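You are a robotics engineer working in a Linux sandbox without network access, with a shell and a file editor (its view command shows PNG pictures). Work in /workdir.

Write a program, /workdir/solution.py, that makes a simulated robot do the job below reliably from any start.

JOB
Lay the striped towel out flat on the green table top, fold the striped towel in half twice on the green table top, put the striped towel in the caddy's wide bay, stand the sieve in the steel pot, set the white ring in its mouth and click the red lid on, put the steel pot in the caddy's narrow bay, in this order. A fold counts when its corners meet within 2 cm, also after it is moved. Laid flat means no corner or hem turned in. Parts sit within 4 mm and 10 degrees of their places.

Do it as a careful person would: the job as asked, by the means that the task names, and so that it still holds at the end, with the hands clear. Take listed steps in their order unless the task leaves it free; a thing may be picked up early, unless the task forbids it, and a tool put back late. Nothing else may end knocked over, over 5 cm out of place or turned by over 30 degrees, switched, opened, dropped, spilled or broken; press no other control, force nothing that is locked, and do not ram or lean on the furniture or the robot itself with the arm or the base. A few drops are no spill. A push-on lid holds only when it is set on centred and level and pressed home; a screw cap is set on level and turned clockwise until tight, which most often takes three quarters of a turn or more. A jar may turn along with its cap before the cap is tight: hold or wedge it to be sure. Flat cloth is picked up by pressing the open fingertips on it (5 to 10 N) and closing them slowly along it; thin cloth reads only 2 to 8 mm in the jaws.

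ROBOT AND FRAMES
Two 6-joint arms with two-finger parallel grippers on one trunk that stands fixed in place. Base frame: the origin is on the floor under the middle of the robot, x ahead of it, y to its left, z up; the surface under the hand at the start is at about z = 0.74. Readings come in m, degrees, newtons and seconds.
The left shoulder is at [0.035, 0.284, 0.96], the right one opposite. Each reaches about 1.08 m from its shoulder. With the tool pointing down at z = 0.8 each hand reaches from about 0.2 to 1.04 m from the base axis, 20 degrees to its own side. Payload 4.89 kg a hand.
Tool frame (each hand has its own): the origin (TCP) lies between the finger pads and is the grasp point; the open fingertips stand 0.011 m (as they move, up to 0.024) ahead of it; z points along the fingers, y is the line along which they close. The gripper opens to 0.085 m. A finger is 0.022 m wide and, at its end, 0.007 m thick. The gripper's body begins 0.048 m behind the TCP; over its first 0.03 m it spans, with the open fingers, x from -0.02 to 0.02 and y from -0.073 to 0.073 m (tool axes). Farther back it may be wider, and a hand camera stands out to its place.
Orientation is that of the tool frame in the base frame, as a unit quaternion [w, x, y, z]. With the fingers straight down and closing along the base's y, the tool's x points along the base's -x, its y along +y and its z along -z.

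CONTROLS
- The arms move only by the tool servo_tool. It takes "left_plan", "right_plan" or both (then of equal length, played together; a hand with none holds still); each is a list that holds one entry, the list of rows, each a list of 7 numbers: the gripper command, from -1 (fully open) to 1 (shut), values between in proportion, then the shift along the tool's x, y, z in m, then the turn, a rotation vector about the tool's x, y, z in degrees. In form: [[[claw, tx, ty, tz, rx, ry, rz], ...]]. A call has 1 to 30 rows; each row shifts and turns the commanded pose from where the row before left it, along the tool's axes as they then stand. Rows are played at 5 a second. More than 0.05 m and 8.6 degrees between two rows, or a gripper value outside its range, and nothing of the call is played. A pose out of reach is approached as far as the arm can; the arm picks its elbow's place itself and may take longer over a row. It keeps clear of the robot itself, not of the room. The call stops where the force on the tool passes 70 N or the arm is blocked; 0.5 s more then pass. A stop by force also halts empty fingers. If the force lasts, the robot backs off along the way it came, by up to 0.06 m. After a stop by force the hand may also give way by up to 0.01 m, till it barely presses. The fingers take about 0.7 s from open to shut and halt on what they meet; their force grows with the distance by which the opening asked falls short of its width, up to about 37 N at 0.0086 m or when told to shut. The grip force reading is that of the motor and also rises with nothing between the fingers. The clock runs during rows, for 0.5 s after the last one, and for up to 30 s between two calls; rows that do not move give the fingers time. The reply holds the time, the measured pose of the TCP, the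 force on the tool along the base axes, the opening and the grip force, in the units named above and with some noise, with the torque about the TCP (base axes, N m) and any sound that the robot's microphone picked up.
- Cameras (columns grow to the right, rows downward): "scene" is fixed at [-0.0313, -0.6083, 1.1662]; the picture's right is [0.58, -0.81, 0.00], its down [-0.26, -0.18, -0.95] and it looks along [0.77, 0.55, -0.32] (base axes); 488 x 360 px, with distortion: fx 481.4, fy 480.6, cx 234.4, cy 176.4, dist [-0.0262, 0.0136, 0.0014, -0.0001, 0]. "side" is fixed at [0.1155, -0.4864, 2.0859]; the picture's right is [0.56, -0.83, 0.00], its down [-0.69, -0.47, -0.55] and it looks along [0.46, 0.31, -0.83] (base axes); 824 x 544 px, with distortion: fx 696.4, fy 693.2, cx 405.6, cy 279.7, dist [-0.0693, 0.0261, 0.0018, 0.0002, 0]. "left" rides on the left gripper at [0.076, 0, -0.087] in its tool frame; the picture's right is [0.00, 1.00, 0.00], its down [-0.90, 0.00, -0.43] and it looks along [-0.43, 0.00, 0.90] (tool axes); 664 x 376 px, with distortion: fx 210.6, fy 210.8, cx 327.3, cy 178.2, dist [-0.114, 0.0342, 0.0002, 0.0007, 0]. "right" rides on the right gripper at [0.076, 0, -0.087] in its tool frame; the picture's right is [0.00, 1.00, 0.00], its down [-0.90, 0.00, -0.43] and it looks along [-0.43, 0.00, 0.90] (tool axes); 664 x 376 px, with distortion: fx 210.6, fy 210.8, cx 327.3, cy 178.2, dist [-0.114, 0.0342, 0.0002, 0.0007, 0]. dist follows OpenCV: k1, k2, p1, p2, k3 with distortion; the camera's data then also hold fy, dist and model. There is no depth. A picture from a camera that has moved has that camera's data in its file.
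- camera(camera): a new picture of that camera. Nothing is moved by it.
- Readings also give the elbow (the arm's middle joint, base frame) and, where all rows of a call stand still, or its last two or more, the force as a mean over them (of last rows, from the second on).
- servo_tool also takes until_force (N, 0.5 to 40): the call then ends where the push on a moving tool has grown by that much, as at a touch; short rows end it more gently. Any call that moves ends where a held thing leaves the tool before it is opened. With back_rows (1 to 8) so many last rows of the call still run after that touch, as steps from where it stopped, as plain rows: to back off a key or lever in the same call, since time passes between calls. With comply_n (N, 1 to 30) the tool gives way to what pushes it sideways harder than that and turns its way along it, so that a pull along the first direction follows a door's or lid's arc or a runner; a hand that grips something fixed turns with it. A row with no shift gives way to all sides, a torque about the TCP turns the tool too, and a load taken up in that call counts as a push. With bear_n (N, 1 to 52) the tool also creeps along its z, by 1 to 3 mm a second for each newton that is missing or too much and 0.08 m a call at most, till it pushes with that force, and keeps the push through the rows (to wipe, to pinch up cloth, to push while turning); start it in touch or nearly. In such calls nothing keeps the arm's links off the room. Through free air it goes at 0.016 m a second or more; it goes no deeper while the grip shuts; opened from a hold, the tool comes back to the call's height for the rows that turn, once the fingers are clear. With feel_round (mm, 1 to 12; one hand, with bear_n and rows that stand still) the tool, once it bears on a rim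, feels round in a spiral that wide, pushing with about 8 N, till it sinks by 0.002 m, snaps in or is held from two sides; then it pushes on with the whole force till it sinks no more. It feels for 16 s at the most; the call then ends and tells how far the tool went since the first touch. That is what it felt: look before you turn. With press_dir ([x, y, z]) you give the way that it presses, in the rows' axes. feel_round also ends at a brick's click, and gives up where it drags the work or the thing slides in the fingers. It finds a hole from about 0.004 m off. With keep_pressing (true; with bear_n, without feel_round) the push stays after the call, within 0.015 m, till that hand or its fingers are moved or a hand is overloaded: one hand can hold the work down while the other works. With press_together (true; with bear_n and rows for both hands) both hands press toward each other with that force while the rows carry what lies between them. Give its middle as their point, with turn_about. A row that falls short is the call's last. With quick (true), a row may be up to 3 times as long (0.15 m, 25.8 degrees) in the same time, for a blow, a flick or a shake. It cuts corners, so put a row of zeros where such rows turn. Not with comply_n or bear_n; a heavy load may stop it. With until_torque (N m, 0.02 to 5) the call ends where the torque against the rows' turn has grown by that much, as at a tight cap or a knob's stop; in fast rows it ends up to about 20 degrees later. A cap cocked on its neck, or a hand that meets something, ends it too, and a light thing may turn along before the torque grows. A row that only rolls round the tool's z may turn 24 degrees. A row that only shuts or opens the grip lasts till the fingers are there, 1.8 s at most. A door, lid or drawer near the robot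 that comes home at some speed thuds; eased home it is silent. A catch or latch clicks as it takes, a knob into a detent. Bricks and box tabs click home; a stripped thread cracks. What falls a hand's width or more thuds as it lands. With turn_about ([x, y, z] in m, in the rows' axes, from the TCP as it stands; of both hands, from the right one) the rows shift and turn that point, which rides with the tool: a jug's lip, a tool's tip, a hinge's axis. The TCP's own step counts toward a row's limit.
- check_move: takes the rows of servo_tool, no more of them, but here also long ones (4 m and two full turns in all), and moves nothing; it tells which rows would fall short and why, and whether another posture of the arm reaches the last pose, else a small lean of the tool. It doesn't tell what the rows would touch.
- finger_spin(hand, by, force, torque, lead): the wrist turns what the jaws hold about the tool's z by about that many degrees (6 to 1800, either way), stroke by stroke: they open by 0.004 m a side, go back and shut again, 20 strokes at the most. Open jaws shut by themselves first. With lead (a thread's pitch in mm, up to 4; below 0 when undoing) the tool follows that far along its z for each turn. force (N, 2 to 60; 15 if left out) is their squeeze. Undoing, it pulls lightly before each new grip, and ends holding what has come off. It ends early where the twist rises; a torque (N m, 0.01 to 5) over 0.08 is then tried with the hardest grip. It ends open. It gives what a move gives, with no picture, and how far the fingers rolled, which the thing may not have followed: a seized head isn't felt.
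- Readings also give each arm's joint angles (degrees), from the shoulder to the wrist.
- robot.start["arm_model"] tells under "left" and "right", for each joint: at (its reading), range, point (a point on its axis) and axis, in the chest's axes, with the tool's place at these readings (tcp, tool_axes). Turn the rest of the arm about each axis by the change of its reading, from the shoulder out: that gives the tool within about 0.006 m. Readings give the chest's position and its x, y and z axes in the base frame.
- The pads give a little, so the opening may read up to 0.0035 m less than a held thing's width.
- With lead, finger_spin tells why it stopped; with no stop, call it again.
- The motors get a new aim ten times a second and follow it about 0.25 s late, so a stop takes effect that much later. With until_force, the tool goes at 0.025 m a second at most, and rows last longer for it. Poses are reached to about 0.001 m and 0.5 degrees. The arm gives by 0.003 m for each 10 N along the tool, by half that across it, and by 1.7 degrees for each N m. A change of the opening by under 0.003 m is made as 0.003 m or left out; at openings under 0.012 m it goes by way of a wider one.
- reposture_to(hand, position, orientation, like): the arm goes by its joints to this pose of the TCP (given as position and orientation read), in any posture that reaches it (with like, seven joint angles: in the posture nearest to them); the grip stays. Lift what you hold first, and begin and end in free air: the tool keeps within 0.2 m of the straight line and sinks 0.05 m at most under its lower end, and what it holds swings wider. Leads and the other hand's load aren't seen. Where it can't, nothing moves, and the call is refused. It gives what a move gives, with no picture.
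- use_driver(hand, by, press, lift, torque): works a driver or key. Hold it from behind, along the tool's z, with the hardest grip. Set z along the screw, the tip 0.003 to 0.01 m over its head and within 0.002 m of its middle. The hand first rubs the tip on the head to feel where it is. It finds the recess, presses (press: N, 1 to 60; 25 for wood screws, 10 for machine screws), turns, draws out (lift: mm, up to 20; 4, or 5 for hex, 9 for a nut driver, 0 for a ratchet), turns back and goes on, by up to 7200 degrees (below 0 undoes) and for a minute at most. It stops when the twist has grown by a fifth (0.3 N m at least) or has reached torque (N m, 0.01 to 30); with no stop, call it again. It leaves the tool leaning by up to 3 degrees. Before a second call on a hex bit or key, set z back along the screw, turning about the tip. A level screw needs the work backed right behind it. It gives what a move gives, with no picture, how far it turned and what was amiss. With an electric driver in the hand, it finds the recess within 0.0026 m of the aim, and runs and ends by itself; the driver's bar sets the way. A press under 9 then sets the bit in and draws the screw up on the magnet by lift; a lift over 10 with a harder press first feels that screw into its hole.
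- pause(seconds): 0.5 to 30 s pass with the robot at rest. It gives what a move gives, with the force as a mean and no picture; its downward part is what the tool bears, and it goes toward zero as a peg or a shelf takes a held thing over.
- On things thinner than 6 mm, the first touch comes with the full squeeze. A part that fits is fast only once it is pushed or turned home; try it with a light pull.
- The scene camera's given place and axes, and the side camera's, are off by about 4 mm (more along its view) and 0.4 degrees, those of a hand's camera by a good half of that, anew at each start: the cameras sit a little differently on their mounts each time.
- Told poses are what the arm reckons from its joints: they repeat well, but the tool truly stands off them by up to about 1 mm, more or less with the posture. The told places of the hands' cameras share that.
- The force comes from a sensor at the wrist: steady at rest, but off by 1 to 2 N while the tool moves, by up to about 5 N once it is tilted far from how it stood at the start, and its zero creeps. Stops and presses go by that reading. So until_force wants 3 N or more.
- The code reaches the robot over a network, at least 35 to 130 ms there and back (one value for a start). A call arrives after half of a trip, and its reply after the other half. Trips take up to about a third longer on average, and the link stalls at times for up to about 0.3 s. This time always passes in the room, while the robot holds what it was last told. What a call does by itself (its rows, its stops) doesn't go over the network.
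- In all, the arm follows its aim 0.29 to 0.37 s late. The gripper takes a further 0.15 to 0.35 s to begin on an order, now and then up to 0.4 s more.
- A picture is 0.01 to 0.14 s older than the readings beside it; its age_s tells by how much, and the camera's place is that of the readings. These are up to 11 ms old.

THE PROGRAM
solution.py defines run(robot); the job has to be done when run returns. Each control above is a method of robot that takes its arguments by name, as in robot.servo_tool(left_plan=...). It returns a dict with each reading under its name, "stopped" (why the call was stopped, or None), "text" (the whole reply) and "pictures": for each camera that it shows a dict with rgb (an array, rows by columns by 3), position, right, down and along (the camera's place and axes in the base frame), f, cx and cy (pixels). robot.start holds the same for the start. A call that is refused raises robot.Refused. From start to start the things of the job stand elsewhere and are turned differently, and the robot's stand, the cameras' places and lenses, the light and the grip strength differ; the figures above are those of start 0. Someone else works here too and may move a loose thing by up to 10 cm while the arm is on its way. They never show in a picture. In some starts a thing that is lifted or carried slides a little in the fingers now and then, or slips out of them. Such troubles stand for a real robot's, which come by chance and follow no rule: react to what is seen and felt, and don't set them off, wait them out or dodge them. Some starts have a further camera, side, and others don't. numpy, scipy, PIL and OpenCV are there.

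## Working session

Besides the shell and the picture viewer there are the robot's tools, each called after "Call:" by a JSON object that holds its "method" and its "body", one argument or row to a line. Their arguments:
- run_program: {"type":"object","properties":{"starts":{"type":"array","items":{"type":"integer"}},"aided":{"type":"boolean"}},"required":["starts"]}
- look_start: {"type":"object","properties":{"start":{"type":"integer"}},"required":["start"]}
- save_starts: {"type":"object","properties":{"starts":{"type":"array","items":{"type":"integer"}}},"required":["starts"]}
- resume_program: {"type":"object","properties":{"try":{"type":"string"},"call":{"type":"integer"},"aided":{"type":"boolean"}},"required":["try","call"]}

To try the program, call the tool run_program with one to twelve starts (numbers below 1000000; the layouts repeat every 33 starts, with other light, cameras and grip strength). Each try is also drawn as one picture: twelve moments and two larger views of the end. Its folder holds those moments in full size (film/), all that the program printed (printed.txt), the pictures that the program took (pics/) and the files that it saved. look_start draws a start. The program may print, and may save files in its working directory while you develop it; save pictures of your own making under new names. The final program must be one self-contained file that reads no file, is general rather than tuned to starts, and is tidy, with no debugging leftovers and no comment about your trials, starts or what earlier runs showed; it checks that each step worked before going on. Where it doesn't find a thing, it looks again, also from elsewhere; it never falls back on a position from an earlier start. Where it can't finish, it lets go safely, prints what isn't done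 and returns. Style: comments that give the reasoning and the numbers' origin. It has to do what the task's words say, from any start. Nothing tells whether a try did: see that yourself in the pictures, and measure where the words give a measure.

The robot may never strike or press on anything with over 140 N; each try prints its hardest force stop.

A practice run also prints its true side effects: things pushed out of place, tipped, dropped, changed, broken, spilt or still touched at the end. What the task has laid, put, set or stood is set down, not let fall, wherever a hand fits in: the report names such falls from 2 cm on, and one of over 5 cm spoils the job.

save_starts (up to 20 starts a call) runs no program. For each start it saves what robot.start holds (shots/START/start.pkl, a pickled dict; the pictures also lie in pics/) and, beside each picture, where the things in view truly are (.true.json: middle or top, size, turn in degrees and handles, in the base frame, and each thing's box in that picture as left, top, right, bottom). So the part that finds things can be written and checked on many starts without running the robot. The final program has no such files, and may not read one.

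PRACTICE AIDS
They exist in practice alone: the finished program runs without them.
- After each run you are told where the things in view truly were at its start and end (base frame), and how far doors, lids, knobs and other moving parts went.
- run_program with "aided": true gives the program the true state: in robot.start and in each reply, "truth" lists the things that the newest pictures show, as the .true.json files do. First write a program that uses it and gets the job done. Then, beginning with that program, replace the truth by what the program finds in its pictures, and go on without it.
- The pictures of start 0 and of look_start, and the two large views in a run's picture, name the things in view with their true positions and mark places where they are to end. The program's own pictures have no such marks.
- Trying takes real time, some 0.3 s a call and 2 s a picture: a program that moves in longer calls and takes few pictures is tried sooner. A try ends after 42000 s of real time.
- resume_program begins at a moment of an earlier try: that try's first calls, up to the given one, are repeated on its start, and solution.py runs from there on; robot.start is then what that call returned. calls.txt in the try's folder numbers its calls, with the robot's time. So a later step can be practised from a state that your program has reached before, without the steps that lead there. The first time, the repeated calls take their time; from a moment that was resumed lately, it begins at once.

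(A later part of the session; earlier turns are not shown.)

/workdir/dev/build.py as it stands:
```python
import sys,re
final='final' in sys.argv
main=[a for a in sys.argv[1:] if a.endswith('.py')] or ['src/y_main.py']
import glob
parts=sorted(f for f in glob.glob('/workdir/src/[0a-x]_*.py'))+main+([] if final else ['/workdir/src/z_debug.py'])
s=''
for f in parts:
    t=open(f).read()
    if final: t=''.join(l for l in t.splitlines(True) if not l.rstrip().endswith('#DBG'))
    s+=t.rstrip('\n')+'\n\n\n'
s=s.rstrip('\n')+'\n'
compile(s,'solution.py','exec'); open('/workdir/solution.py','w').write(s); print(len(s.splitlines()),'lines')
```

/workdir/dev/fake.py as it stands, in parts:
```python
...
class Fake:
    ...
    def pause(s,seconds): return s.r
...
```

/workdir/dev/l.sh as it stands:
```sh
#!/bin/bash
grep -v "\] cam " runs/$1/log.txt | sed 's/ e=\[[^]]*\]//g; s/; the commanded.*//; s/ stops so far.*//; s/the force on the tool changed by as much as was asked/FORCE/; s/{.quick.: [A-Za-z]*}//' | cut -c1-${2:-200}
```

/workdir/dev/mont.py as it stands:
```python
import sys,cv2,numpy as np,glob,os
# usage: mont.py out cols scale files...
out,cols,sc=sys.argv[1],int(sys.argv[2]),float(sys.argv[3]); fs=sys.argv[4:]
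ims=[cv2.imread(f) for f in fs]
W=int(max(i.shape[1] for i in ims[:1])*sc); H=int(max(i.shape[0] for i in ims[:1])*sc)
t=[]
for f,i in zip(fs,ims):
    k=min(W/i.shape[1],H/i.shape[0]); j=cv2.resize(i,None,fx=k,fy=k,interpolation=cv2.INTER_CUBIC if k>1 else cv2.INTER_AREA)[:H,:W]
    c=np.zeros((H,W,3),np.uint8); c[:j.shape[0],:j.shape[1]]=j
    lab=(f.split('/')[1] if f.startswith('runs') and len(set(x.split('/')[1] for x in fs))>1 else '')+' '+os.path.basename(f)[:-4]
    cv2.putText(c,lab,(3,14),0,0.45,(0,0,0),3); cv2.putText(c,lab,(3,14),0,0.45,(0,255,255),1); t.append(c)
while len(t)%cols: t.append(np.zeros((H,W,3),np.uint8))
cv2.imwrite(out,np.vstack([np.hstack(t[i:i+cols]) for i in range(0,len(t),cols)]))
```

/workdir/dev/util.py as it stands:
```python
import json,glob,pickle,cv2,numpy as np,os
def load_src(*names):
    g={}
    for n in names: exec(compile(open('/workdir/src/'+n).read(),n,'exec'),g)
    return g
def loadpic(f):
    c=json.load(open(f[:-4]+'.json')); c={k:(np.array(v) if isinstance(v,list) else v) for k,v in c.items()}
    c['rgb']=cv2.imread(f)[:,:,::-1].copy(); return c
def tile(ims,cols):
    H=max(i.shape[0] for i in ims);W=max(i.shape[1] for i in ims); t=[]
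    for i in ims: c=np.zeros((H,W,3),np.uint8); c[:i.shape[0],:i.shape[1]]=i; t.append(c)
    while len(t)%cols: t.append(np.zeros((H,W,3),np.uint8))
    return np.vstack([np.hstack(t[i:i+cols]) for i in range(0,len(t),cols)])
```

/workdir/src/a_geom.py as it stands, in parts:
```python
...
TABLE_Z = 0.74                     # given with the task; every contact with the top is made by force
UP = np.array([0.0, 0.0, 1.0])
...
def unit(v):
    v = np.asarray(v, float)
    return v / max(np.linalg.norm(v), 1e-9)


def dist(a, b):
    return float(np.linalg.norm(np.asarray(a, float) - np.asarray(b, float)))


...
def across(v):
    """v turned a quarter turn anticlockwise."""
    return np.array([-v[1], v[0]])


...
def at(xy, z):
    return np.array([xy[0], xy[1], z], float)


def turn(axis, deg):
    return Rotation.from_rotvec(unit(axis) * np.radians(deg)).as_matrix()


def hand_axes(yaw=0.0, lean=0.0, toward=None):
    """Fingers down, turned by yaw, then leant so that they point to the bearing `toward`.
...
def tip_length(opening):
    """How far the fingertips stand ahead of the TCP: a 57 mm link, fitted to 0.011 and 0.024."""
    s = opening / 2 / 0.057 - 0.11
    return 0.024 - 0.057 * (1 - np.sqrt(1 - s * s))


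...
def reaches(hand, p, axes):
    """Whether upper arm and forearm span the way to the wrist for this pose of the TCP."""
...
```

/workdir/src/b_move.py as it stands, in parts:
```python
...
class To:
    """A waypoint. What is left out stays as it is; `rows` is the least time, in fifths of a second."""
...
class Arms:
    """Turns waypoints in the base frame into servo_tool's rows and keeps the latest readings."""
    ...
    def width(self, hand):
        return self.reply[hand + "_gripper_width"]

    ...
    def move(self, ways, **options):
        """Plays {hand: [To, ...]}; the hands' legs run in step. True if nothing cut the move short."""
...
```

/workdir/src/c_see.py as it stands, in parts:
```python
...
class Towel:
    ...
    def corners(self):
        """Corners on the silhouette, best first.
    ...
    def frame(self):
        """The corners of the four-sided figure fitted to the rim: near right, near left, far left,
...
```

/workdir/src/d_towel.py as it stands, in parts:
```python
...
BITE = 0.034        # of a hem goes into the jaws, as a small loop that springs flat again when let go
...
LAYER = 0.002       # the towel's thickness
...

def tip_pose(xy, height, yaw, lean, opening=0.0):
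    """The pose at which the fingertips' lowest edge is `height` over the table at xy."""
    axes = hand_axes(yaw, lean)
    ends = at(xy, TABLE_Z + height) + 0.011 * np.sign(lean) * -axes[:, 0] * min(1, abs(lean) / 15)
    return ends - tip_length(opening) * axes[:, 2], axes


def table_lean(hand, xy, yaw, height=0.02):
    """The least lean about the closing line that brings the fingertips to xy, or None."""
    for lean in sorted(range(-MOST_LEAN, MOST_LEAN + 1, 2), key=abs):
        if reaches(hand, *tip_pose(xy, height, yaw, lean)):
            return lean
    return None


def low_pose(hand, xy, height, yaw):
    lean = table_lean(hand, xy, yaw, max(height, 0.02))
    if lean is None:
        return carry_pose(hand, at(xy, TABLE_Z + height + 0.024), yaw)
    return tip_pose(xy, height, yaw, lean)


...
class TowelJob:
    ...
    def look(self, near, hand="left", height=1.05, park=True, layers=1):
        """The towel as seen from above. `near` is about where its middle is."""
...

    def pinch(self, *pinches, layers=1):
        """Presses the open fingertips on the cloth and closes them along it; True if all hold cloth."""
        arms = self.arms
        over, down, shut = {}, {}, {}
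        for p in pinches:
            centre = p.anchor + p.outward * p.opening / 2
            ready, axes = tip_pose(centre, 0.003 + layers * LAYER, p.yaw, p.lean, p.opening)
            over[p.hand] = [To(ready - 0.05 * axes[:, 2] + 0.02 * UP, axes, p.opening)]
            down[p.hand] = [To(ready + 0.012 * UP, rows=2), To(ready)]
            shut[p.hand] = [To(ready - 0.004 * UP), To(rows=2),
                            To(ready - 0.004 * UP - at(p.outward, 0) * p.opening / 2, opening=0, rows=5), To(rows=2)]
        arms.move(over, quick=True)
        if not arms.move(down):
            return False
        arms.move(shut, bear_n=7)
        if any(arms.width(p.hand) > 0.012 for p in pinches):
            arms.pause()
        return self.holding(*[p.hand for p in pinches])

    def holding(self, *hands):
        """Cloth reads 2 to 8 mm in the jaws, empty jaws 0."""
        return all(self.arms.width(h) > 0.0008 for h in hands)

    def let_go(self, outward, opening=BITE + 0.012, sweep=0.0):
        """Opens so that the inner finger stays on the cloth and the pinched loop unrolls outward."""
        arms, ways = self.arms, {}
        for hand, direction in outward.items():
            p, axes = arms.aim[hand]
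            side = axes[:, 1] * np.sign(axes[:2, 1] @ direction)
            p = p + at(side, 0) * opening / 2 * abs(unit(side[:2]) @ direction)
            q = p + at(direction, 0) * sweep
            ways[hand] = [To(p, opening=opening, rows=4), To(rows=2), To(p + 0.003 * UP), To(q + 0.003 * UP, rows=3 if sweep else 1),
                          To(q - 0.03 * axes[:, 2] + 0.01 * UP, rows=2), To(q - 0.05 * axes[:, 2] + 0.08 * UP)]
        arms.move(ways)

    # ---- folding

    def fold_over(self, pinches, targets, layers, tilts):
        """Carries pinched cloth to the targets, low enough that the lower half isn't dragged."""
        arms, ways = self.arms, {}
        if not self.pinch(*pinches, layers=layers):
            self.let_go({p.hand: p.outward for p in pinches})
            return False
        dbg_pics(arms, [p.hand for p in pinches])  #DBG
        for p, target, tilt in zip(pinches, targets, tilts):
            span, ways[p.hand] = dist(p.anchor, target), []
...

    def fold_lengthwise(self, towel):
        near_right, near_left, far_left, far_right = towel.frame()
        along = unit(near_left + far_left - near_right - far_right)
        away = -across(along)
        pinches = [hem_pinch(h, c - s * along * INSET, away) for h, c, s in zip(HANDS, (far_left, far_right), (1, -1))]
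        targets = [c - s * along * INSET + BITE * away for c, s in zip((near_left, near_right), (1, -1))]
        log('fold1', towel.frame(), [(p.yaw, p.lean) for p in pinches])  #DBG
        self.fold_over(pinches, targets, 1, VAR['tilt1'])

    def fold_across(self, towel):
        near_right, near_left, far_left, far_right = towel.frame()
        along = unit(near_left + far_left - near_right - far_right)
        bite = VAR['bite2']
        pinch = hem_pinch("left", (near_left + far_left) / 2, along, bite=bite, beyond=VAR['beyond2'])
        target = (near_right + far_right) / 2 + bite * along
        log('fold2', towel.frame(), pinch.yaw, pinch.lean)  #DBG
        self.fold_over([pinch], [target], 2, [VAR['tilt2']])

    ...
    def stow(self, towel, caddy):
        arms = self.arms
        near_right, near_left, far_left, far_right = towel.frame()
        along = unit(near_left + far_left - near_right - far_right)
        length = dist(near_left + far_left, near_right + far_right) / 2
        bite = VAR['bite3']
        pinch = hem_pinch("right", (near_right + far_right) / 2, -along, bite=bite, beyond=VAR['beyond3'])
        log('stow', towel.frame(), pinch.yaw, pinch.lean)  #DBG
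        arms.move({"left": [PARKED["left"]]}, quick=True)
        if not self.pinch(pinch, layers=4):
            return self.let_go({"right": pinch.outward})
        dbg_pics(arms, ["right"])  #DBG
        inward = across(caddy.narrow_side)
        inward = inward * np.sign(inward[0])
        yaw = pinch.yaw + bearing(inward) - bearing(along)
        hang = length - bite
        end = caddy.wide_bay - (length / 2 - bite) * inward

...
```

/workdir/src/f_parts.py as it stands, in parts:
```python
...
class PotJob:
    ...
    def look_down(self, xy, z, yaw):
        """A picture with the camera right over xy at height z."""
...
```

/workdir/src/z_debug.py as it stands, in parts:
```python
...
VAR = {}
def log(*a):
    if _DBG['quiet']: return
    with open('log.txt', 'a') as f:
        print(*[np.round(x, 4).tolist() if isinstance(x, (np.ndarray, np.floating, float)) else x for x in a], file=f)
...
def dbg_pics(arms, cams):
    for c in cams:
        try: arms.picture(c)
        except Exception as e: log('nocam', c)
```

```bash
cd /workdir; bash dev/l.sh 015_start16 230 | uniq; ls runs/015_start16/pics | grep png | tr '\n' ' '
```

```text
{'tilt1': [40, 0], 'tilt2': 0, 'bite2': 0.04, 'beyond2': 0.004, 'bite3': 0.045, 'beyond3': 0.004}
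[1] t=92.8 +92.8 1 rows  | l [0.7889, 0.1681, 1.0508] F=[-0.1, 0.0, 0.0] w=0.085 | r [0.6194, -0.251, 1.0196] F=[0.3, 0.3, 0.2] w=0.085
   TRUE [[0.922, -0.032, 0.741], [0.648, -0.019, 0.741], [0.66, 0.385, 0.741], [0.921, 0.372, 0.741]] open 0.98 top 0.752 d01,23,03,12,02,13 [274, 261, 404, 404, 492, 477]
fold1 [[0.6416000127792358, -0.026000000536441803], [0.6502000093460083, 0.3894999921321869], [0.9282000064849854, 0.37560001015663147], [0.9194999933242798, -0.037300001829862595]] [(np.float64(-91.19765777058632), 0), (np.float6
[3] t=95.7 +2.9 5 rows  | l [0.9116, 0.3548, 0.84] F=[0.3, 0.2, 0.2] w=0.0382 | r [0.9045, -0.0326, 0.8385] F=[-0.6, 0.1, -0.4] w=0.0378
[4] t=97.9 +2.2 3 rows  | l [0.9112, 0.3564, 0.7686] F=[0.0, -0.3, 0.2] w=0.0382 | r [0.9047, -0.017, 0.7696] F=[-0.3, -0.1, -0.1] w=0.0378
[5] t=101.2 +3.3 10 rows {'bear_n': 7} | l [0.8933, 0.3566, 0.7652] F=[0.1, 0.3, 7.5] w=0.0027 | r [0.8864, -0.0153, 0.7668] F=[2.0, 0.6, 7.6] w=0.0027
   TRUE [[0.888, -0.035, 0.742], [0.653, -0.022, 0.741], [0.658, 0.383, 0.741], [0.894, 0.366, 0.745]] open 0.92 top 0.758 d01,23,03,12,02,13 [235, 237, 401, 405, 477, 457]
[8] t=104.8 +3.6 13 rows  | l [0.6664, 0.3708, 0.7694] F=[-0.2, -2.8, 0.8] w=0.0027 | r [0.6755, -0.0077, 0.7694] F=[1.7, 2.1, 4.4] w=0.0023
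   TRUE [[0.676, -0.034, 0.751], [0.64, -0.021, 0.741], [0.651, 0.381, 0.741], [0.68, 0.38, 0.755]] open 0.51 top 0.767 d01,23,03,12,02,13 [40, 32, 414, 402, 416, 403]
   TRUE [[0.676, -0.034, 0.751], [0.639, -0.021, 0.741], [0.651, 0.381, 0.741], [0.68, 0.38, 0.755]] open 0.51 top 0.767 d01,23,03,12,02,13 [40, 32, 414, 402, 416, 403]
[11] t=107.9 +3.1 10 rows  | l [0.6296, 0.3719, 0.783] F=[0.2, -0.1, 0.7] w=0.03 | r [0.6422, -0.0077, 0.7786] F=[0.4, 0.9, -0.2] w=0.0464
   TRUE [[0.637, -0.033, 0.748], [0.637, -0.023, 0.741], [0.653, 0.38, 0.741], [0.66, 0.37, 0.764]] open 0.52 top 0.764 d01,23,03,12,02,13 [12, 26, 404, 403, 413, 394]
[14] t=109.7 +1.8 4 rows  | l [0.6289, 0.3717, 0.913] F=[-0.1, 0.2, 0.5] w=0.03 | r [0.6421, -0.0082, 0.9082] F=[0.5, 0.0, -0.5] w=0.0464
[15] t=111.7 +2.0 5 rows  | l [0.7293, 0.1691, 0.9973] F=[-0.2, 0.0, 0.3] w=0.085 | r [0.6181, -0.2497, 1.0165] F=[-0.1, 0.3, 0.0] w=0.085
   TRUE [[0.637, -0.033, 0.748], [0.637, -0.023, 0.741], [0.653, 0.38, 0.741], [0.66, 0.37, 0.764]] open 0.52 top 0.764 d01,23,03,12,02,13 [12, 26, 404, 403, 413, 394]
FOLD1
fold2 [[0.6323000192642212, -0.03500000014901161], [0.6452000141143799, 0.3813999891281128], [0.7853999733924866, 0.38600000739097595], [0.7716000080108643, -0.039000000804662704]] -1.8193 0
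[17] t=113.4 +1.7 3 rows  | l [0.7138, 0.3661, 0.8366] F=[0.6, -0.2, 0.3] w=0.0445
[18] t=114.7 +1.3 3 rows  | l [0.7137, 0.3659, 0.7663] F=[-0.1, -0.3, 0.8] w=0.0445
[19] t=118.1 +3.4 10 rows {'bear_n': 7} | l [0.7143, 0.3444, 0.7658] F=[-0.2, 1.6, 9.5] w=0.0062
   TRUE [[0.637, -0.03, 0.749], [0.637, -0.02, 0.741], [0.664, 0.367, 0.757], [0.676, 0.35, 0.781]] open 0.48 top 0.781 d01,23,03,12,02,13 [13, 32, 383, 388, 398, 374]
[21] t=121.3 +3.2 12 rows  | l [0.7018, 0.0023, 0.7724] F=[-0.4, 0.6, 3.4] w=0.0043
   TRUE [[0.637, -0.036, 0.747], [0.637, -0.026, 0.741], [0.653, 0.027, 0.76], [0.664, 0.005, 0.79]] open 0.26 top 0.79 d01,23,03,12,02,13 [12, 39, 65, 59, 66, 64]
[23] t=124.2 +2.9 10 rows  | l [0.6998, -0.0339, 0.7823] F=[0.2, 0.5, -0.5] w=0.0523
   TRUE [[0.635, -0.037, 0.742], [0.636, -0.028, 0.741], [0.645, -0.021, 0.766], [0.642, -0.038, 0.744]] open 0.26 top 0.767 d01,23,03,12,02,13 [9, 28, 7, 27, 31, 12]
[25] t=125.9 +1.7 4 rows  | l [0.7005, -0.0339, 0.9135] F=[0.0, -0.4, -0.3] w=0.0523
[26] t=127.9 +2.0 2 rows  | l [0.7287, 0.097, 0.9772] F=[-0.2, 0.2, 0.3] w=0.085 | r [0.6181, -0.2516, 1.0165] F=[-0.2, 0.2, -0.1] w=0.085
   TRUE [[0.635, -0.037, 0.742], [0.636, -0.028, 0.741], [0.645, -0.021, 0.766], [0.642, -0.038, 0.744]] open 0.26 top 0.767 d01,23,03,12,02,13 [9, 28, 7, 27, 31, 12]
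FOLD2 [[0.6320000290870667, -0.04019999876618385], [0.6320000290870667, 0.17409999668598175], [0.7753000259399414, 0.16940000653266907], [0.7692999839782715, -0.037300001829862595]]
[28] t=130.5 +2.6 4 rows  | l [0.5993, 0.4194, 1.018] F=[-0.3, 0.1, 0.3] w=0.085
caddy 0.0938
caddy [0.82, -0.1779] [-0.654, -0.7565] [0.029200000688433647, 0.0, 0.08060000091791153, 0.025200000032782555]
[29] t=132.1 +1.6 4 rows  | r [0.7944, -0.18, 1.029] F=[0.0, -0.3, 0.5] w=0.085
   TRUE [[0.635, -0.037, 0.742], [0.636, -0.028, 0.741], [0.645, -0.021, 0.766], [0.642, -0.038, 0.744]] open 0.26 top 0.767 d01,23,03,12,02,13 [9, 28, 7, 27, 31, 12]
caddy 0.006
caddy [0.9, -0.247] [-0.0, -1.0] [0.022299999371170998, 0.06849999725818634, 0.9821000099182129, 0.0754999965429306]
[31] t=134.4 +2.3 3 rows  | r [0.8742, -0.2479, 1.0592] F=[-0.1, -0.3, -0.6] w=0.085
   TRUE [[0.635, -0.037, 0.742], [0.636, -0.028, 0.741], [0.645, -0.021, 0.766], [0.642, -0.038, 0.744]] open 0.26 top 0.767 d01,23,03,12,02,13 [9, 28, 7, 27, 31, 12]
caddy 0.006
caddy [0.903, -0.249] [-0.0, -1.0] [0.0997999981045723, 0.013199999928474426, 0.0568000003695488, 0.6891999840736389]
stow [[0.6320000290870667, -0.04019999876618385], [0.6320000290870667, 0.17409999668598175], [0.7753000259399414, 0.16940000653266907], [0.7692999839782715, -0.037300001829862595]] -0.8151 0
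[33] t=135.5 +1.1 1 rows  | l [0.599, 0.4192, 1.0183] F=[-0.3, -0.3, 0.1] w=0.085
[34] t=137.4 +1.9 5 rows  | r [0.7001, -0.0177, 0.8389] F=[0.0, 0.0, 0.1] w=0.0488
[35] t=138.8 +1.4 3 rows  | r [0.7, -0.0184, 0.7688] F=[0.1, -0.1, 0.5] w=0.0488
[36] t=142.3 +3.5 10 rows {'bear_n': 7} | r [0.7011, 0.0061, 0.7671] F=[0.1, -0.4, 9.5] w=0.0129
[37] t=143.4 +1.1 pause | l [0.599, 0.419, 1.0184] F=[0.4, -0.5, 0.1] w=0.085 | r [0.7011, 0.0061, 0.7671] F=[-0.1, 0.3, 9.9] w=0.0129
   TRUE [[0.65, -0.03, 0.752], [0.638, -0.021, 0.741], [0.646, 0.018, 0.773], [0.653, -0.015, 0.774]] open 0.25 top 0.776 d01,23,03,12,02,13 [19, 34, 27, 51, 53, 37]
[39] t=149.5 +6.1 26 rows  | r [1.0122, -0.2128, 1.0158] F=[0.2, 1.3, 0.9] w=0.0105
   TRUE [[0.975, -0.174, 0.982], [1.004, -0.186, 0.827], [1.009, -0.155, 1.023], [0.988, -0.171, 1.005]] open 0.09 top 1.023 d01,23,03,12,02,13 [158, 32, 27, 198, 57, 179]
   TRUE [[0.975, -0.173, 0.983], [0.995, -0.182, 0.829], [1.01, -0.155, 1.023], [0.989, -0.17, 1.006]] open 0.09 top 1.023 d01,23,03,12,02,13 [156, 31, 27, 196, 56, 178]
[42] t=153.7 +4.2 15 rows  | r [0.8414, -0.2123, 0.7763] F=[0.8, -0.8, 1.5] w=0.0109
   TRUE [[0.811, -0.169, 0.746], [0.96, -0.214, 0.749], [0.84, -0.158, 0.788], [0.814, -0.162, 0.769]] open 0.23 top 0.788 d01,23,03,12,02,13 [156, 32, 24, 138, 52, 156]
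[44] t=157.0 +3.3 12 rows  | r [0.817, -0.2124, 0.9057] F=[0.1, 0.0, -0.6] w=0.0488
[45] t=158.9 +1.9 6 rows  | r [0.9479, -0.2125, 0.9594] F=[-0.8, 1.0, 0.2] w=0.0488
   TRUE [[0.807, -0.168, 0.746], [0.958, -0.214, 0.748], [0.829, -0.156, 0.783], [0.804, -0.161, 0.746]] open 0.24 top 0.787 d01,23,03,12,02,13 [158, 45, 8, 146, 45, 163]
055_left.png 057_left.png 062_left.png 063_right.png 066_left.png 067_right.png 069_left.png 070_right.png 074_left.png 079_left.png 081_left.png 083_left.png 087_left.png 091_right.png 093_right.png 100_right.png 102_right.png 103_side.png 106_right.png 110_right.png 
```

```bash
cd /workdir; python3 dev/mont.py dev/m.png 4 0.72 $(ls runs/015_start16/pics/*.png | tail -n +2)
```

```text
(no output)
```

View /workdir/dev/m.png

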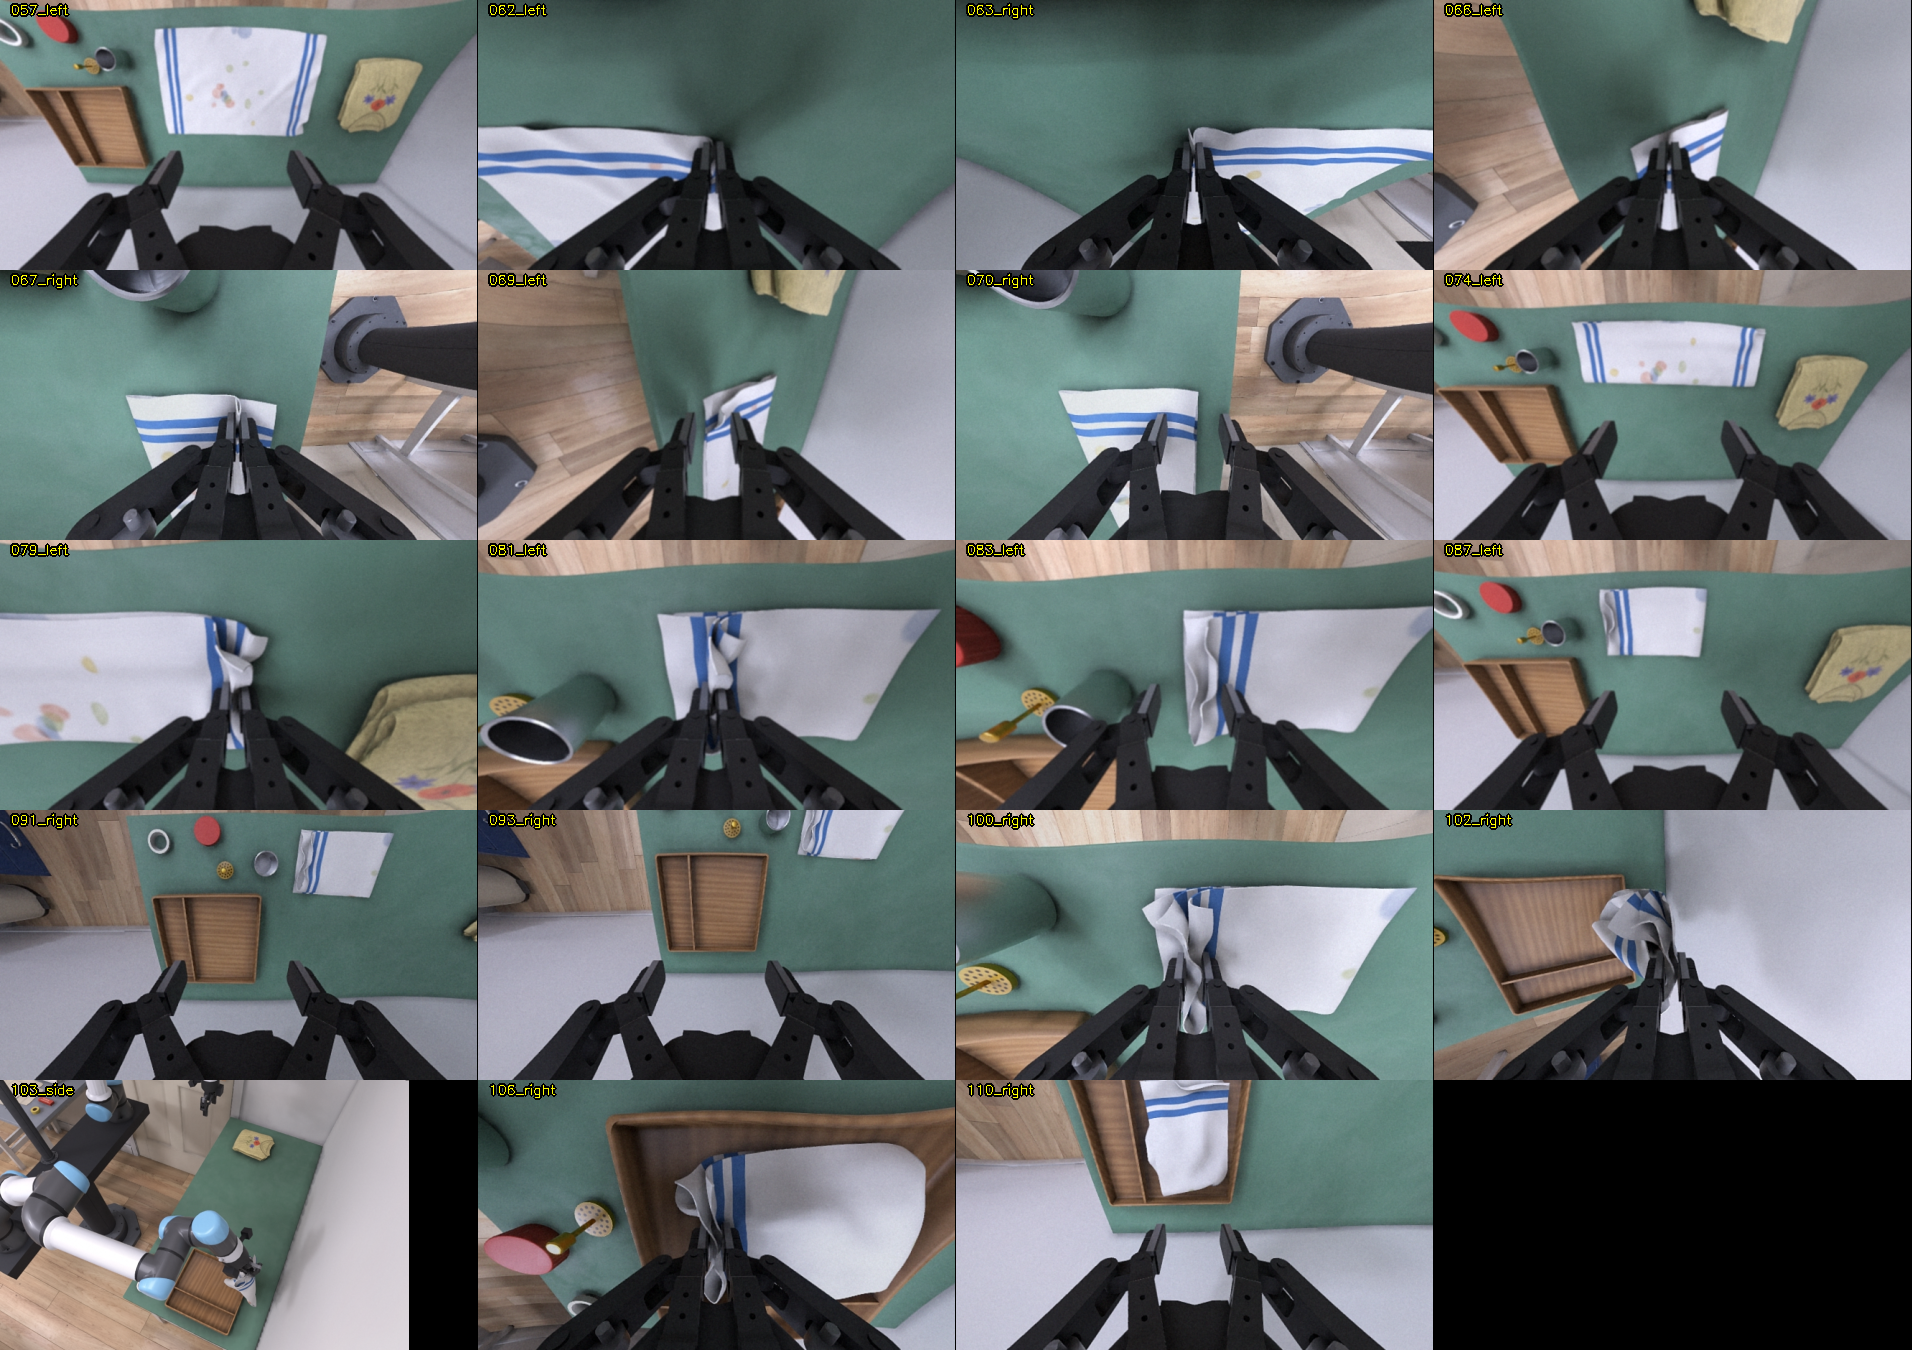

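```bash
cd /workdir
python3 - <<'E'
import re
s=open('src/d_towel.py').read()
s=s.replace('''def tip_pose(xy, height, yaw, lean, opening=0.0):
    """The pose at which the fingertips' lowest edge is `height` over the table at xy."""
    axes = hand_axes(yaw, lean)
    ends = at(xy, TABLE_Z + height) + 0.011 * np.sign(lean) * -axes[:, 0] * min(1, abs(lean) / 15)
    return ends - tip_length(opening) * axes[:, 2], axes
''','''def tip_pose(xy, height, axes, opening=0.0):
    """The pose at which the fingertips' middle is over xy, and their lowest edge `height` over the table."""
    below = 0.011 * abs(axes[2, 0]) + (opening / 2 + 0.007) * abs(axes[2, 1])
    return at(xy, TABLE_Z + height + below) - tip_length(opening) * axes[:, 2], axes
''')
s=s.replace("reaches(hand, *tip_pose(xy, height, yaw, lean))","reaches(hand, *tip_pose(xy, height, hand_axes(yaw, lean)))")
s=s.replace("return tip_pose(xy, height, yaw, lean)","return tip_pose(xy, height, hand_axes(yaw, lean))")
a=s.index("    def pinch(self"); b=s.index("    def holding")
s=s[:a]+'''    def pinch(self, *pinches, layers=1, dip=0, newtons=7):
        """Presses the open fingertips on the cloth and closes them along it; True if all hold cloth."""
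        arms = self.arms
        over, down, shut = {}, {}, {}
        for p in pinches:
            axes = turn(at(across(p.outward), 0), dip) @ hand_axes(p.yaw, p.lean)
            ready = tip_pose(p.anchor + p.outward * p.opening / 2, 0.005, axes, p.opening)[0]
            over[p.hand] = [To(ready - 0.05 * axes[:, 2] + 0.02 * UP, axes, p.opening)]
            down[p.hand] = [To(ready + 0.012 * UP, rows=2), To(ready)]
            sweep = at(p.outward, 0) * p.opening / 2 + p.opening / 2 * np.sin(np.radians(dip)) * VAR['sink'] * UP
            shut[p.hand] = [To(ready - 0.004 * UP), To(rows=2), To(ready - 0.004 * UP - sweep, opening=0, rows=5), To(rows=2)]
        arms.move(over, quick=True)
        if not arms.move(down):
            return False
        arms.move(shut, bear_n=newtons)
        if any(arms.width(p.hand) > 0.012 for p in pinches):
            arms.pause()
        return self.holding(*[p.hand for p in pinches])

'''+s[b:]
a=s.index("    def fold_over"); b=s.index("    def fold_lengthwise")
s=s[:a]+'''    def fold_over(self, pinches, targets, layers):
        """Carries pinched cloth to the targets, low enough that the lower half isn't dragged."""
        arms, ways = self.arms, {}
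        if not self.pinch(*pinches, layers=layers, dip=VAR['dip2'] if layers > 1 else 0):
            self.let_go({p.hand: p.outward for p in pinches})
            return False
        dbg_pics(arms, [p.hand for p in pinches])  #DBG
        for p, target in zip(pinches, targets):
            span, ways[p.hand] = dist(p.anchor, target), []
            for part, height in VAR['arc']:
                xy = p.anchor + part * (target - p.anchor)
                ways[p.hand].append(To(*low_pose(p.hand, xy, (2 * layers + 1) * LAYER + height * span, p.yaw), rows=2))
        arms.move(ways)
        dbg_pics(arms, [p.hand for p in pinches])  #DBG
        self.let_go({p.hand: -p.outward for p in pinches}, pinches[0].opening + 0.008)
        return True

'''+s[b:]
a=s.index("    def let_go"); b=s.index("    # ---- folding")
s=s[:a]+'''    def let_go(self, outward, opening=BITE + 0.012):
        """Opens so that the inner finger stays on the cloth and the pinched loop unrolls outward."""
        arms, ways = self.arms, {}
        for hand, direction in outward.items():
            p, axes = arms.aim[hand]
            side = axes[:, 1] * np.sign(axes[:2, 1] @ direction)
            p = p + at(side, 0) * opening / 2 * abs(unit(side[:2]) @ direction) - 0.003 * UP
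            q = p + 0.01 * at(direction, 0) + 0.015 * UP
            ways[hand] = [To(p, opening=opening, rows=4), To(rows=2), To(q, rows=3),
                          To(q - 0.04 * axes[:, 2]), To(q - 0.05 * axes[:, 2] + 0.07 * UP)]
        arms.move(ways)

'''+s[b:]
s=s.replace("self.fold_over(pinches, targets, 1, VAR['tilt1'])","self.fold_over(pinches, targets, 1)").replace("self.fold_over([pinch], [target], 2, [VAR['tilt2']])","self.fold_over([pinch], [target], 2)")
s=s.replace("self.pinch(pinch, layers=4)","self.pinch(pinch, layers=4, dip=VAR['dip3'], newtons=VAR['n3'])")
open('src/d_towel.py','w').write(s)
E
cat > dev/x2.py <<'E'
import random as _r
def run(robot):
    k=_r.SystemRandom().random()
    v=0 if 'truth' in robot.start else 1
    try:
        v=int(open('/tmp/ctr').read()); open('/tmp/ctr','w').write(str(v+1)); log('ctr',v)
    except Exception as e: log('noctr',e); v=int(k*3)
    LOW=((0.1, 0.1), (0.3, 0.26), (0.5, 0.33), (0.7, 0.26), (0.9, 0.1), (1, 0))
    HIGH=((0.1, 0.1), (0.3, 0.3), (0.5, 0.46), (0.7, 0.36), (0.9, 0.15), (1, 0))
    LOWER=((0.1, 0.08), (0.3, 0.2), (0.5, 0.24), (0.7, 0.2), (0.9, 0.1), (1, 0))
    VAR.update(bite2=0.038,beyond2=0.005,bite3=0.042,beyond3=0.008,sink=1)
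    VAR.update([dict(arc=LOW,dip2=3,dip3=6,n3=10),dict(arc=HIGH,dip2=0,dip3=10,n3=10),dict(arc=LOWER,dip2=5,dip3=4,n3=18)][v%3])
    log(VAR)
    arms=Arms(robot); job=TowelJob(arms); pot=PotJob(arms)
    try:
        t=job.look(np.array([0.79,0.17]))
        job.fold_lengthwise(t); t=job.look(np.array([0.73,0.17]),height=1.0,layers=2); log('FOLD1')
        job.fold_across(t); t=job.look(np.array([0.73,0.1]),height=0.98,layers=4); log('FOLD2',t.frame())
        class C: narrow_side=np.array([0,-1.]); wide_bay=np.array([0.905,-0.213])
        job.stow(t,C)
        pot.look_down(C.wide_bay-[0.06,0],1.05,0)
    except Trouble as e: log('TROUBLE',e)
E
echo 0 > /tmp/ctr; python3 dev/build.py dev/x2.py; P=runs/005_start16/pics; python3 dev/fake.py 16 $P/053_left.png; tail -3 /tmp/fake/log.txt | cut -c1-200; echo 0 > /tmp/ctr; chmod 666 /tmp/ctr
```

```text
1182 lines
[33] t=44.8 +2.9 12 rows  | r [0.7099, -0.2133, 0.914] e=[-0.0, -0.3, 3.0] F=[0.0, 0.0, 0.0] w=0.046
[34] t=46.5 +1.7 6 rows {'quick': True} | r [0.921, -0.2133, 0.966] e=[0.0, -0.3, 3.0] F=[0.0, 0.0, 0.0] w=0.046
[35] cam right
```

Call:
{"method": "resume_program", "body": {
  "try": "005_start16",
  "call": 39,
  "aided": true
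}}

```text
start 16: the program ran to its end; ended at 149 s after 35 calls; force stops 0; side effects: none; picture: runs/016_start16/film.png
truly, at the start (base frame, m): striped towel middle [0.852, 0.172, 0.762], its own corners [[0.741, 0.129, 0.749], [0.813, 0.181, 0.741], [0.977, 0.252, 0.741], [0.858, 0.241, 0.741]], 20% lying open; green table top top [0.875, 0.15, 0.74], turned -90.0 degrees; caddy's wide bay top [0.905, -0.213, 0.745], turned -90.0 degrees; steel pot middle [0.709, -0.12, 0.768], turned 140.0 degrees; brass sieve middle [0.723, -0.205, 0.764], turned 48.0 degrees; splash ring middle [0.659, -0.348, 0.747], turned 145.0 degrees; washer lid middle [0.644, -0.24, 0.75], turned -13.0 degrees; caddy's narrow bay top [0.905, -0.34, 0.745], turned -90.0 degrees
truly, at the end (base frame, m): striped towel middle [0.906, -0.212, 0.752], its own corners [[0.802, -0.157, 0.754], [0.806, -0.155, 0.746], [0.821, -0.152, 0.775], [0.805, -0.16, 0.757]], 25% lying open; green table top top [0.875, 0.15, 0.74], turned -90.0 degrees; caddy's wide bay top [0.899, -0.213, 0.745], turned -90.0 degrees; steel pot middle [0.646, -0.131, 0.768], turned 141.0 degrees; brass sieve middle [0.723, -0.205, 0.764], turned 48.0 degrees; splash ring middle [0.659, -0.348, 0.747], turned 145.0 degrees; washer lid middle [0.644, -0.24, 0.75], turned -13.0 degrees; caddy's narrow bay top [0.9, -0.34, 0.745], turned -90.0 degrees; wooden caddy middle [0.9, -0.25, 0.756], turned -90.0 degrees; folded yellow t-shirt middle [0.808, 0.548, 0.77], turned -89.0 degrees; folded yellow t-shirt middle [0.803, 0.552, 0.75], turned -91.0 degrees
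```

Call:
{"method": "resume_program", "body": {
  "try": "005_start16",
  "call": 39,
  "aided": true
}}

```text
start 16: the program ran to its end; ended at 152 s after 35 calls; force stops 0; side effects: none; picture: runs/017_start16/film.png
truly, at the start (base frame, m): striped towel middle [0.852, 0.172, 0.762], its own corners [[0.741, 0.129, 0.749], [0.813, 0.181, 0.741], [0.977, 0.252, 0.741], [0.858, 0.241, 0.741]], 20% lying open; green table top top [0.875, 0.15, 0.74], turned -90.0 degrees; caddy's wide bay top [0.905, -0.213, 0.745], turned -90.0 degrees; steel pot middle [0.709, -0.12, 0.768], turned 140.0 degrees; brass sieve middle [0.723, -0.205, 0.764], turned 48.0 degrees; splash ring middle [0.659, -0.348, 0.747], turned 145.0 degrees; washer lid middle [0.644, -0.24, 0.75], turned -13.0 degrees; caddy's narrow bay top [0.905, -0.34, 0.745], turned -90.0 degrees
truly, at the end (base frame, m): striped towel middle [0.922, -0.221, 0.757], its own corners [[0.827, -0.148, 0.747], [0.967, -0.188, 0.747], [0.833, -0.154, 0.778], [0.823, -0.177, 0.746]], 24% lying open; green table top top [0.875, 0.15, 0.74], turned -90.0 degrees; caddy's wide bay top [0.901, -0.213, 0.745], turned -90.0 degrees; steel pot middle [0.647, -0.131, 0.768], turned 141.0 degrees; brass sieve middle [0.723, -0.205, 0.764], turned 48.0 degrees; splash ring middle [0.659, -0.348, 0.747], turned 145.0 degrees; washer lid middle [0.644, -0.24, 0.75], turned -13.0 degrees; caddy's narrow bay top [0.902, -0.34, 0.745], turned -90.0 degrees; wooden caddy middle [0.901, -0.25, 0.756], turned -90.0 degrees; folded yellow t-shirt middle [0.808, 0.548, 0.77], turned -89.0 degrees; folded yellow t-shirt middle [0.803, 0.552, 0.75], turned -91.0 degrees
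```

```bash
cd /workdir; for r in 016 017; do bash dev/l.sh ${r}_start16 200 | uniq | grep -E "ctr|bite2|TRUE|bear|FOLD|!!"; done
```

```text
ctr 0
{'bite2': 0.038, 'beyond2': 0.005, 'bite3': 0.042, 'beyond3': 0.008, 'sink': 1, 'arc': ((0.1, 0.1), (0.3, 0.26), (0.5, 0.33), (0.7, 0.26), (0.9, 0.1), (1, 0)), 'dip2': 3, 'dip3': 6, 'n3': 10}
   TRUE [[0.922, -0.032, 0.741], [0.648, -0.019, 0.741], [0.66, 0.385, 0.741], [0.921, 0.372, 0.741]] open 0.98 top 0.752 d01,23,03,12,02,13 [274, 261, 404, 404, 492, 477]
[5] t=99.5 +3.3 10 rows {'bear_n': 7} | l [0.8926, 0.3574, 0.7651] F=[0.4, -0.4, 7.5] w=0.0027 | r [0.8864, -0.0257, 0.7674] F=[1.4, 0.1, 7.6] w=0.0027
   TRUE [[0.887, -0.035, 0.741], [0.651, -0.022, 0.741], [0.659, 0.384, 0.741], [0.893, 0.366, 0.742]] open 0.95 top 0.758 d01,23,03,12,02,13 [236, 235, 401, 406, 477, 457]
   TRUE [[0.675, -0.024, 0.747], [0.639, -0.023, 0.741], [0.643, 0.382, 0.741], [0.683, 0.38, 0.745]] open 0.51 top 0.766 d01,23,03,12,02,13 [37, 40, 404, 405, 407, 405]
   TRUE [[0.676, -0.024, 0.747], [0.639, -0.023, 0.741], [0.643, 0.382, 0.741], [0.683, 0.38, 0.744]] open 0.51 top 0.763 d01,23,03,12,02,13 [37, 40, 404, 405, 407, 405]
   TRUE [[0.654, -0.023, 0.76], [0.638, -0.026, 0.741], [0.641, 0.381, 0.741], [0.66, 0.378, 0.761]] open 0.51 top 0.761 d01,23,03,12,02,13 [25, 28, 401, 407, 405, 405]
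FOLD1
[16] t=114.0 +2.7 10 rows {'bear_n': 7} | l [0.7068, 0.352, 0.7652] F=[0.1, 1.6, 7.6] w=0.0097
   TRUE [[0.655, -0.021, 0.76], [0.639, -0.024, 0.741], [0.649, 0.37, 0.753], [0.684, 0.343, 0.768]] open 0.49 top 0.768 d01,23,03,12,02,13 [25, 47, 365, 394, 391, 371]
   TRUE [[0.663, -0.028, 0.761], [0.64, -0.03, 0.741], [0.649, 0.026, 0.763], [0.668, -0.012, 0.761]] open 0.26 top 0.786 d01,23,03,12,02,13 [31, 43, 17, 61, 56, 39]
   TRUE [[0.658, -0.03, 0.76], [0.64, -0.033, 0.741], [0.648, -0.003, 0.774], [0.65, -0.023, 0.762]] open 0.26 top 0.776 d01,23,03,12,02,13 [26, 23, 11, 45, 32, 25]
FOLD2 [[0.6392999887466431, -0.03460000082850456], [0.6317999958992004, 0.1720000058412552], [0.7813000082969666, 0.1720000058412552], [0.7771000266075134, -0.038100000470876694]]
[26] t=133.2 +3.4 10 rows {'bear_n': 10} | r [0.708, 0.0035, 0.7662] F=[0.6, -1.0, 10.1] w=0.0109
   TRUE [[0.652, -0.02, 0.762], [0.65, -0.025, 0.741], [0.647, 0.015, 0.775], [0.655, -0.013, 0.761]] open 0.23 top 0.776 d01,23,03,12,02,13 [22, 32, 8, 53, 38, 24]
   TRUE [[0.986, -0.166, 1.013], [0.988, -0.181, 0.971], [1.003, -0.156, 1.023], [0.992, -0.168, 1.015]] open 0.08 top 1.025 d01,23,03,12,02,13 [45, 18, 7, 60, 22, 46]
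   TRUE [[0.987, -0.165, 1.013], [0.988, -0.18, 0.971], [1.004, -0.156, 1.023], [0.993, -0.167, 1.014]] open 0.06 top 1.025 d01,23,03,12,02,13 [45, 18, 6, 59, 22, 45]
   TRUE [[0.818, -0.159, 0.776], [0.815, -0.158, 0.746], [0.844, -0.153, 0.782], [0.822, -0.162, 0.775]] open 0.24 top 0.782 d01,23,03,12,02,13 [30, 25, 5, 46, 27, 30]
   TRUE [[0.802, -0.157, 0.754], [0.806, -0.155, 0.746], [0.821, -0.152, 0.775], [0.805, -0.16, 0.757]] open 0.25 top 0.778 d01,23,03,12,02,13 [9, 25, 5, 33, 29, 12]
ctr 1
{'bite2': 0.038, 'beyond2': 0.005, 'bite3': 0.042, 'beyond3': 0.008, 'sink': 1, 'arc': ((0.1, 0.1), (0.3, 0.3), (0.5, 0.46), (0.7, 0.36), (0.9, 0.15), (1, 0)), 'dip2': 0, 'dip3': 10, 'n3': 10}
   TRUE [[0.922, -0.032, 0.741], [0.648, -0.019, 0.741], [0.66, 0.385, 0.741], [0.921, 0.372, 0.741]] open 0.98 top 0.752 d01,23,03,12,02,13 [274, 261, 404, 404, 492, 477]
[5] t=101.2 +3.3 10 rows {'bear_n': 7} | l [0.8924, 0.3572, 0.7653] F=[1.2, 0.0, 8.2] w=0.0027 | r [0.8859, -0.0257, 0.7673] F=[1.3, 0.9, 6.8] w=0.0023
   TRUE [[0.886, -0.035, 0.741], [0.653, -0.023, 0.741], [0.659, 0.382, 0.741], [0.893, 0.366, 0.742]] open 0.94 top 0.758 d01,23,03,12,02,13 [233, 235, 401, 405, 475, 457]
   TRUE [[0.676, -0.024, 0.748], [0.644, -0.022, 0.741], [0.649, 0.38, 0.741], [0.684, 0.381, 0.744]] open 0.51 top 0.774 d01,23,03,12,02,13 [33, 35, 405, 402, 405, 405]
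   TRUE [[0.642, -0.022, 0.754], [0.641, -0.024, 0.741], [0.648, 0.381, 0.741], [0.663, 0.379, 0.764]] open 0.52 top 0.764 d01,23,03,12,02,13 [13, 28, 402, 405, 403, 404]
FOLD1
[16] t=118.1 +2.7 10 rows {'bear_n': 7} | l [0.7131, 0.3512, 0.7658] F=[-0.2, 1.7, 7.1] w=0.0059
   TRUE [[0.643, -0.021, 0.754], [0.642, -0.023, 0.741], [0.659, 0.374, 0.745], [0.676, 0.356, 0.777]] open 0.49 top 0.777 d01,23,03,12,02,13 [13, 40, 379, 397, 395, 382]
   TRUE [[0.641, -0.025, 0.748], [0.642, -0.026, 0.741], [0.652, 0.025, 0.761], [0.673, -0.01, 0.765]] open 0.26 top 0.775 d01,23,03,12,02,13 [7, 41, 39, 56, 53, 42]
   TRUE [[0.64, -0.028, 0.744], [0.642, -0.029, 0.741], [0.652, -0.005, 0.773], [0.67, -0.02, 0.744]] open 0.26 top 0.773 d01,23,03,12,02,13 [4, 37, 31, 41, 39, 30]
FOLD2 [[0.6359999775886536, -0.02979999966919422], [0.6359999775886536, 0.17479999363422394], [0.7825000286102295, 0.17180000245571136], [0.7750999927520752, -0.036400001496076584]]
[26] t=136.2 +3.3 10 rows {'bear_n': 10} | r [0.7065, 0.0048, 0.768] F=[-0.2, -2.3, 10.3] w=0.0074
   TRUE [[0.648, -0.009, 0.742], [0.652, -0.01, 0.741], [0.65, 0.016, 0.773], [0.675, 0.004, 0.745]] open 0.24 top 0.773 d01,23,03,12,02,13 [4, 39, 30, 41, 40, 27]
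   TRUE [[0.983, -0.165, 0.996], [0.987, -0.161, 0.83], [1.008, -0.156, 1.019], [1.009, -0.186, 0.992]] open 0.1 top 1.021 d01,23,03,12,02,13 [166, 40, 34, 190, 35, 165]
   TRUE [[0.984, -0.164, 0.997], [0.984, -0.165, 0.829], [1.008, -0.156, 1.019], [1.009, -0.186, 0.992]] open 0.11 top 1.021 d01,23,03,12,02,13 [168, 40, 34, 192, 34, 166]
   TRUE [[0.831, -0.149, 0.751], [0.973, -0.188, 0.747], [0.848, -0.155, 0.776], [0.84, -0.181, 0.752]] open 0.22 top 0.778 d01,23,03,12,02,13 [147, 36, 33, 132, 31, 133]
   TRUE [[0.827, -0.148, 0.747], [0.967, -0.188, 0.747], [0.833, -0.154, 0.778], [0.823, -0.177, 0.746]] open 0.24 top 0.778 d01,23,03,12,02,13 [146, 41, 29, 142, 32, 144]
```

```bash
cd /workdir; python3 - <<'E'
import cv2,numpy as np,sys,glob,os
sys.path.insert(0,'dev'); from util import tile
ims=[]
for r in ('016','017'):
  for f in sorted(glob.glob(f'runs/{r}_start16/pics/*.png'))[4:]:
    if 'side' in f: continue
    im=cv2.imread(f)[40:280,150:510]
    im=cv2.resize(im,None,fx=1.1,fy=1.1,interpolation=cv2.INTER_CUBIC); cv2.putText(im,r+' '+os.path.basename(f),(4,14),0,0.5,(0,255,255),1); ims.append(im)
cv2.imwrite('dev/m.png',tile(ims,5))
E
```

```text
(no output)
```

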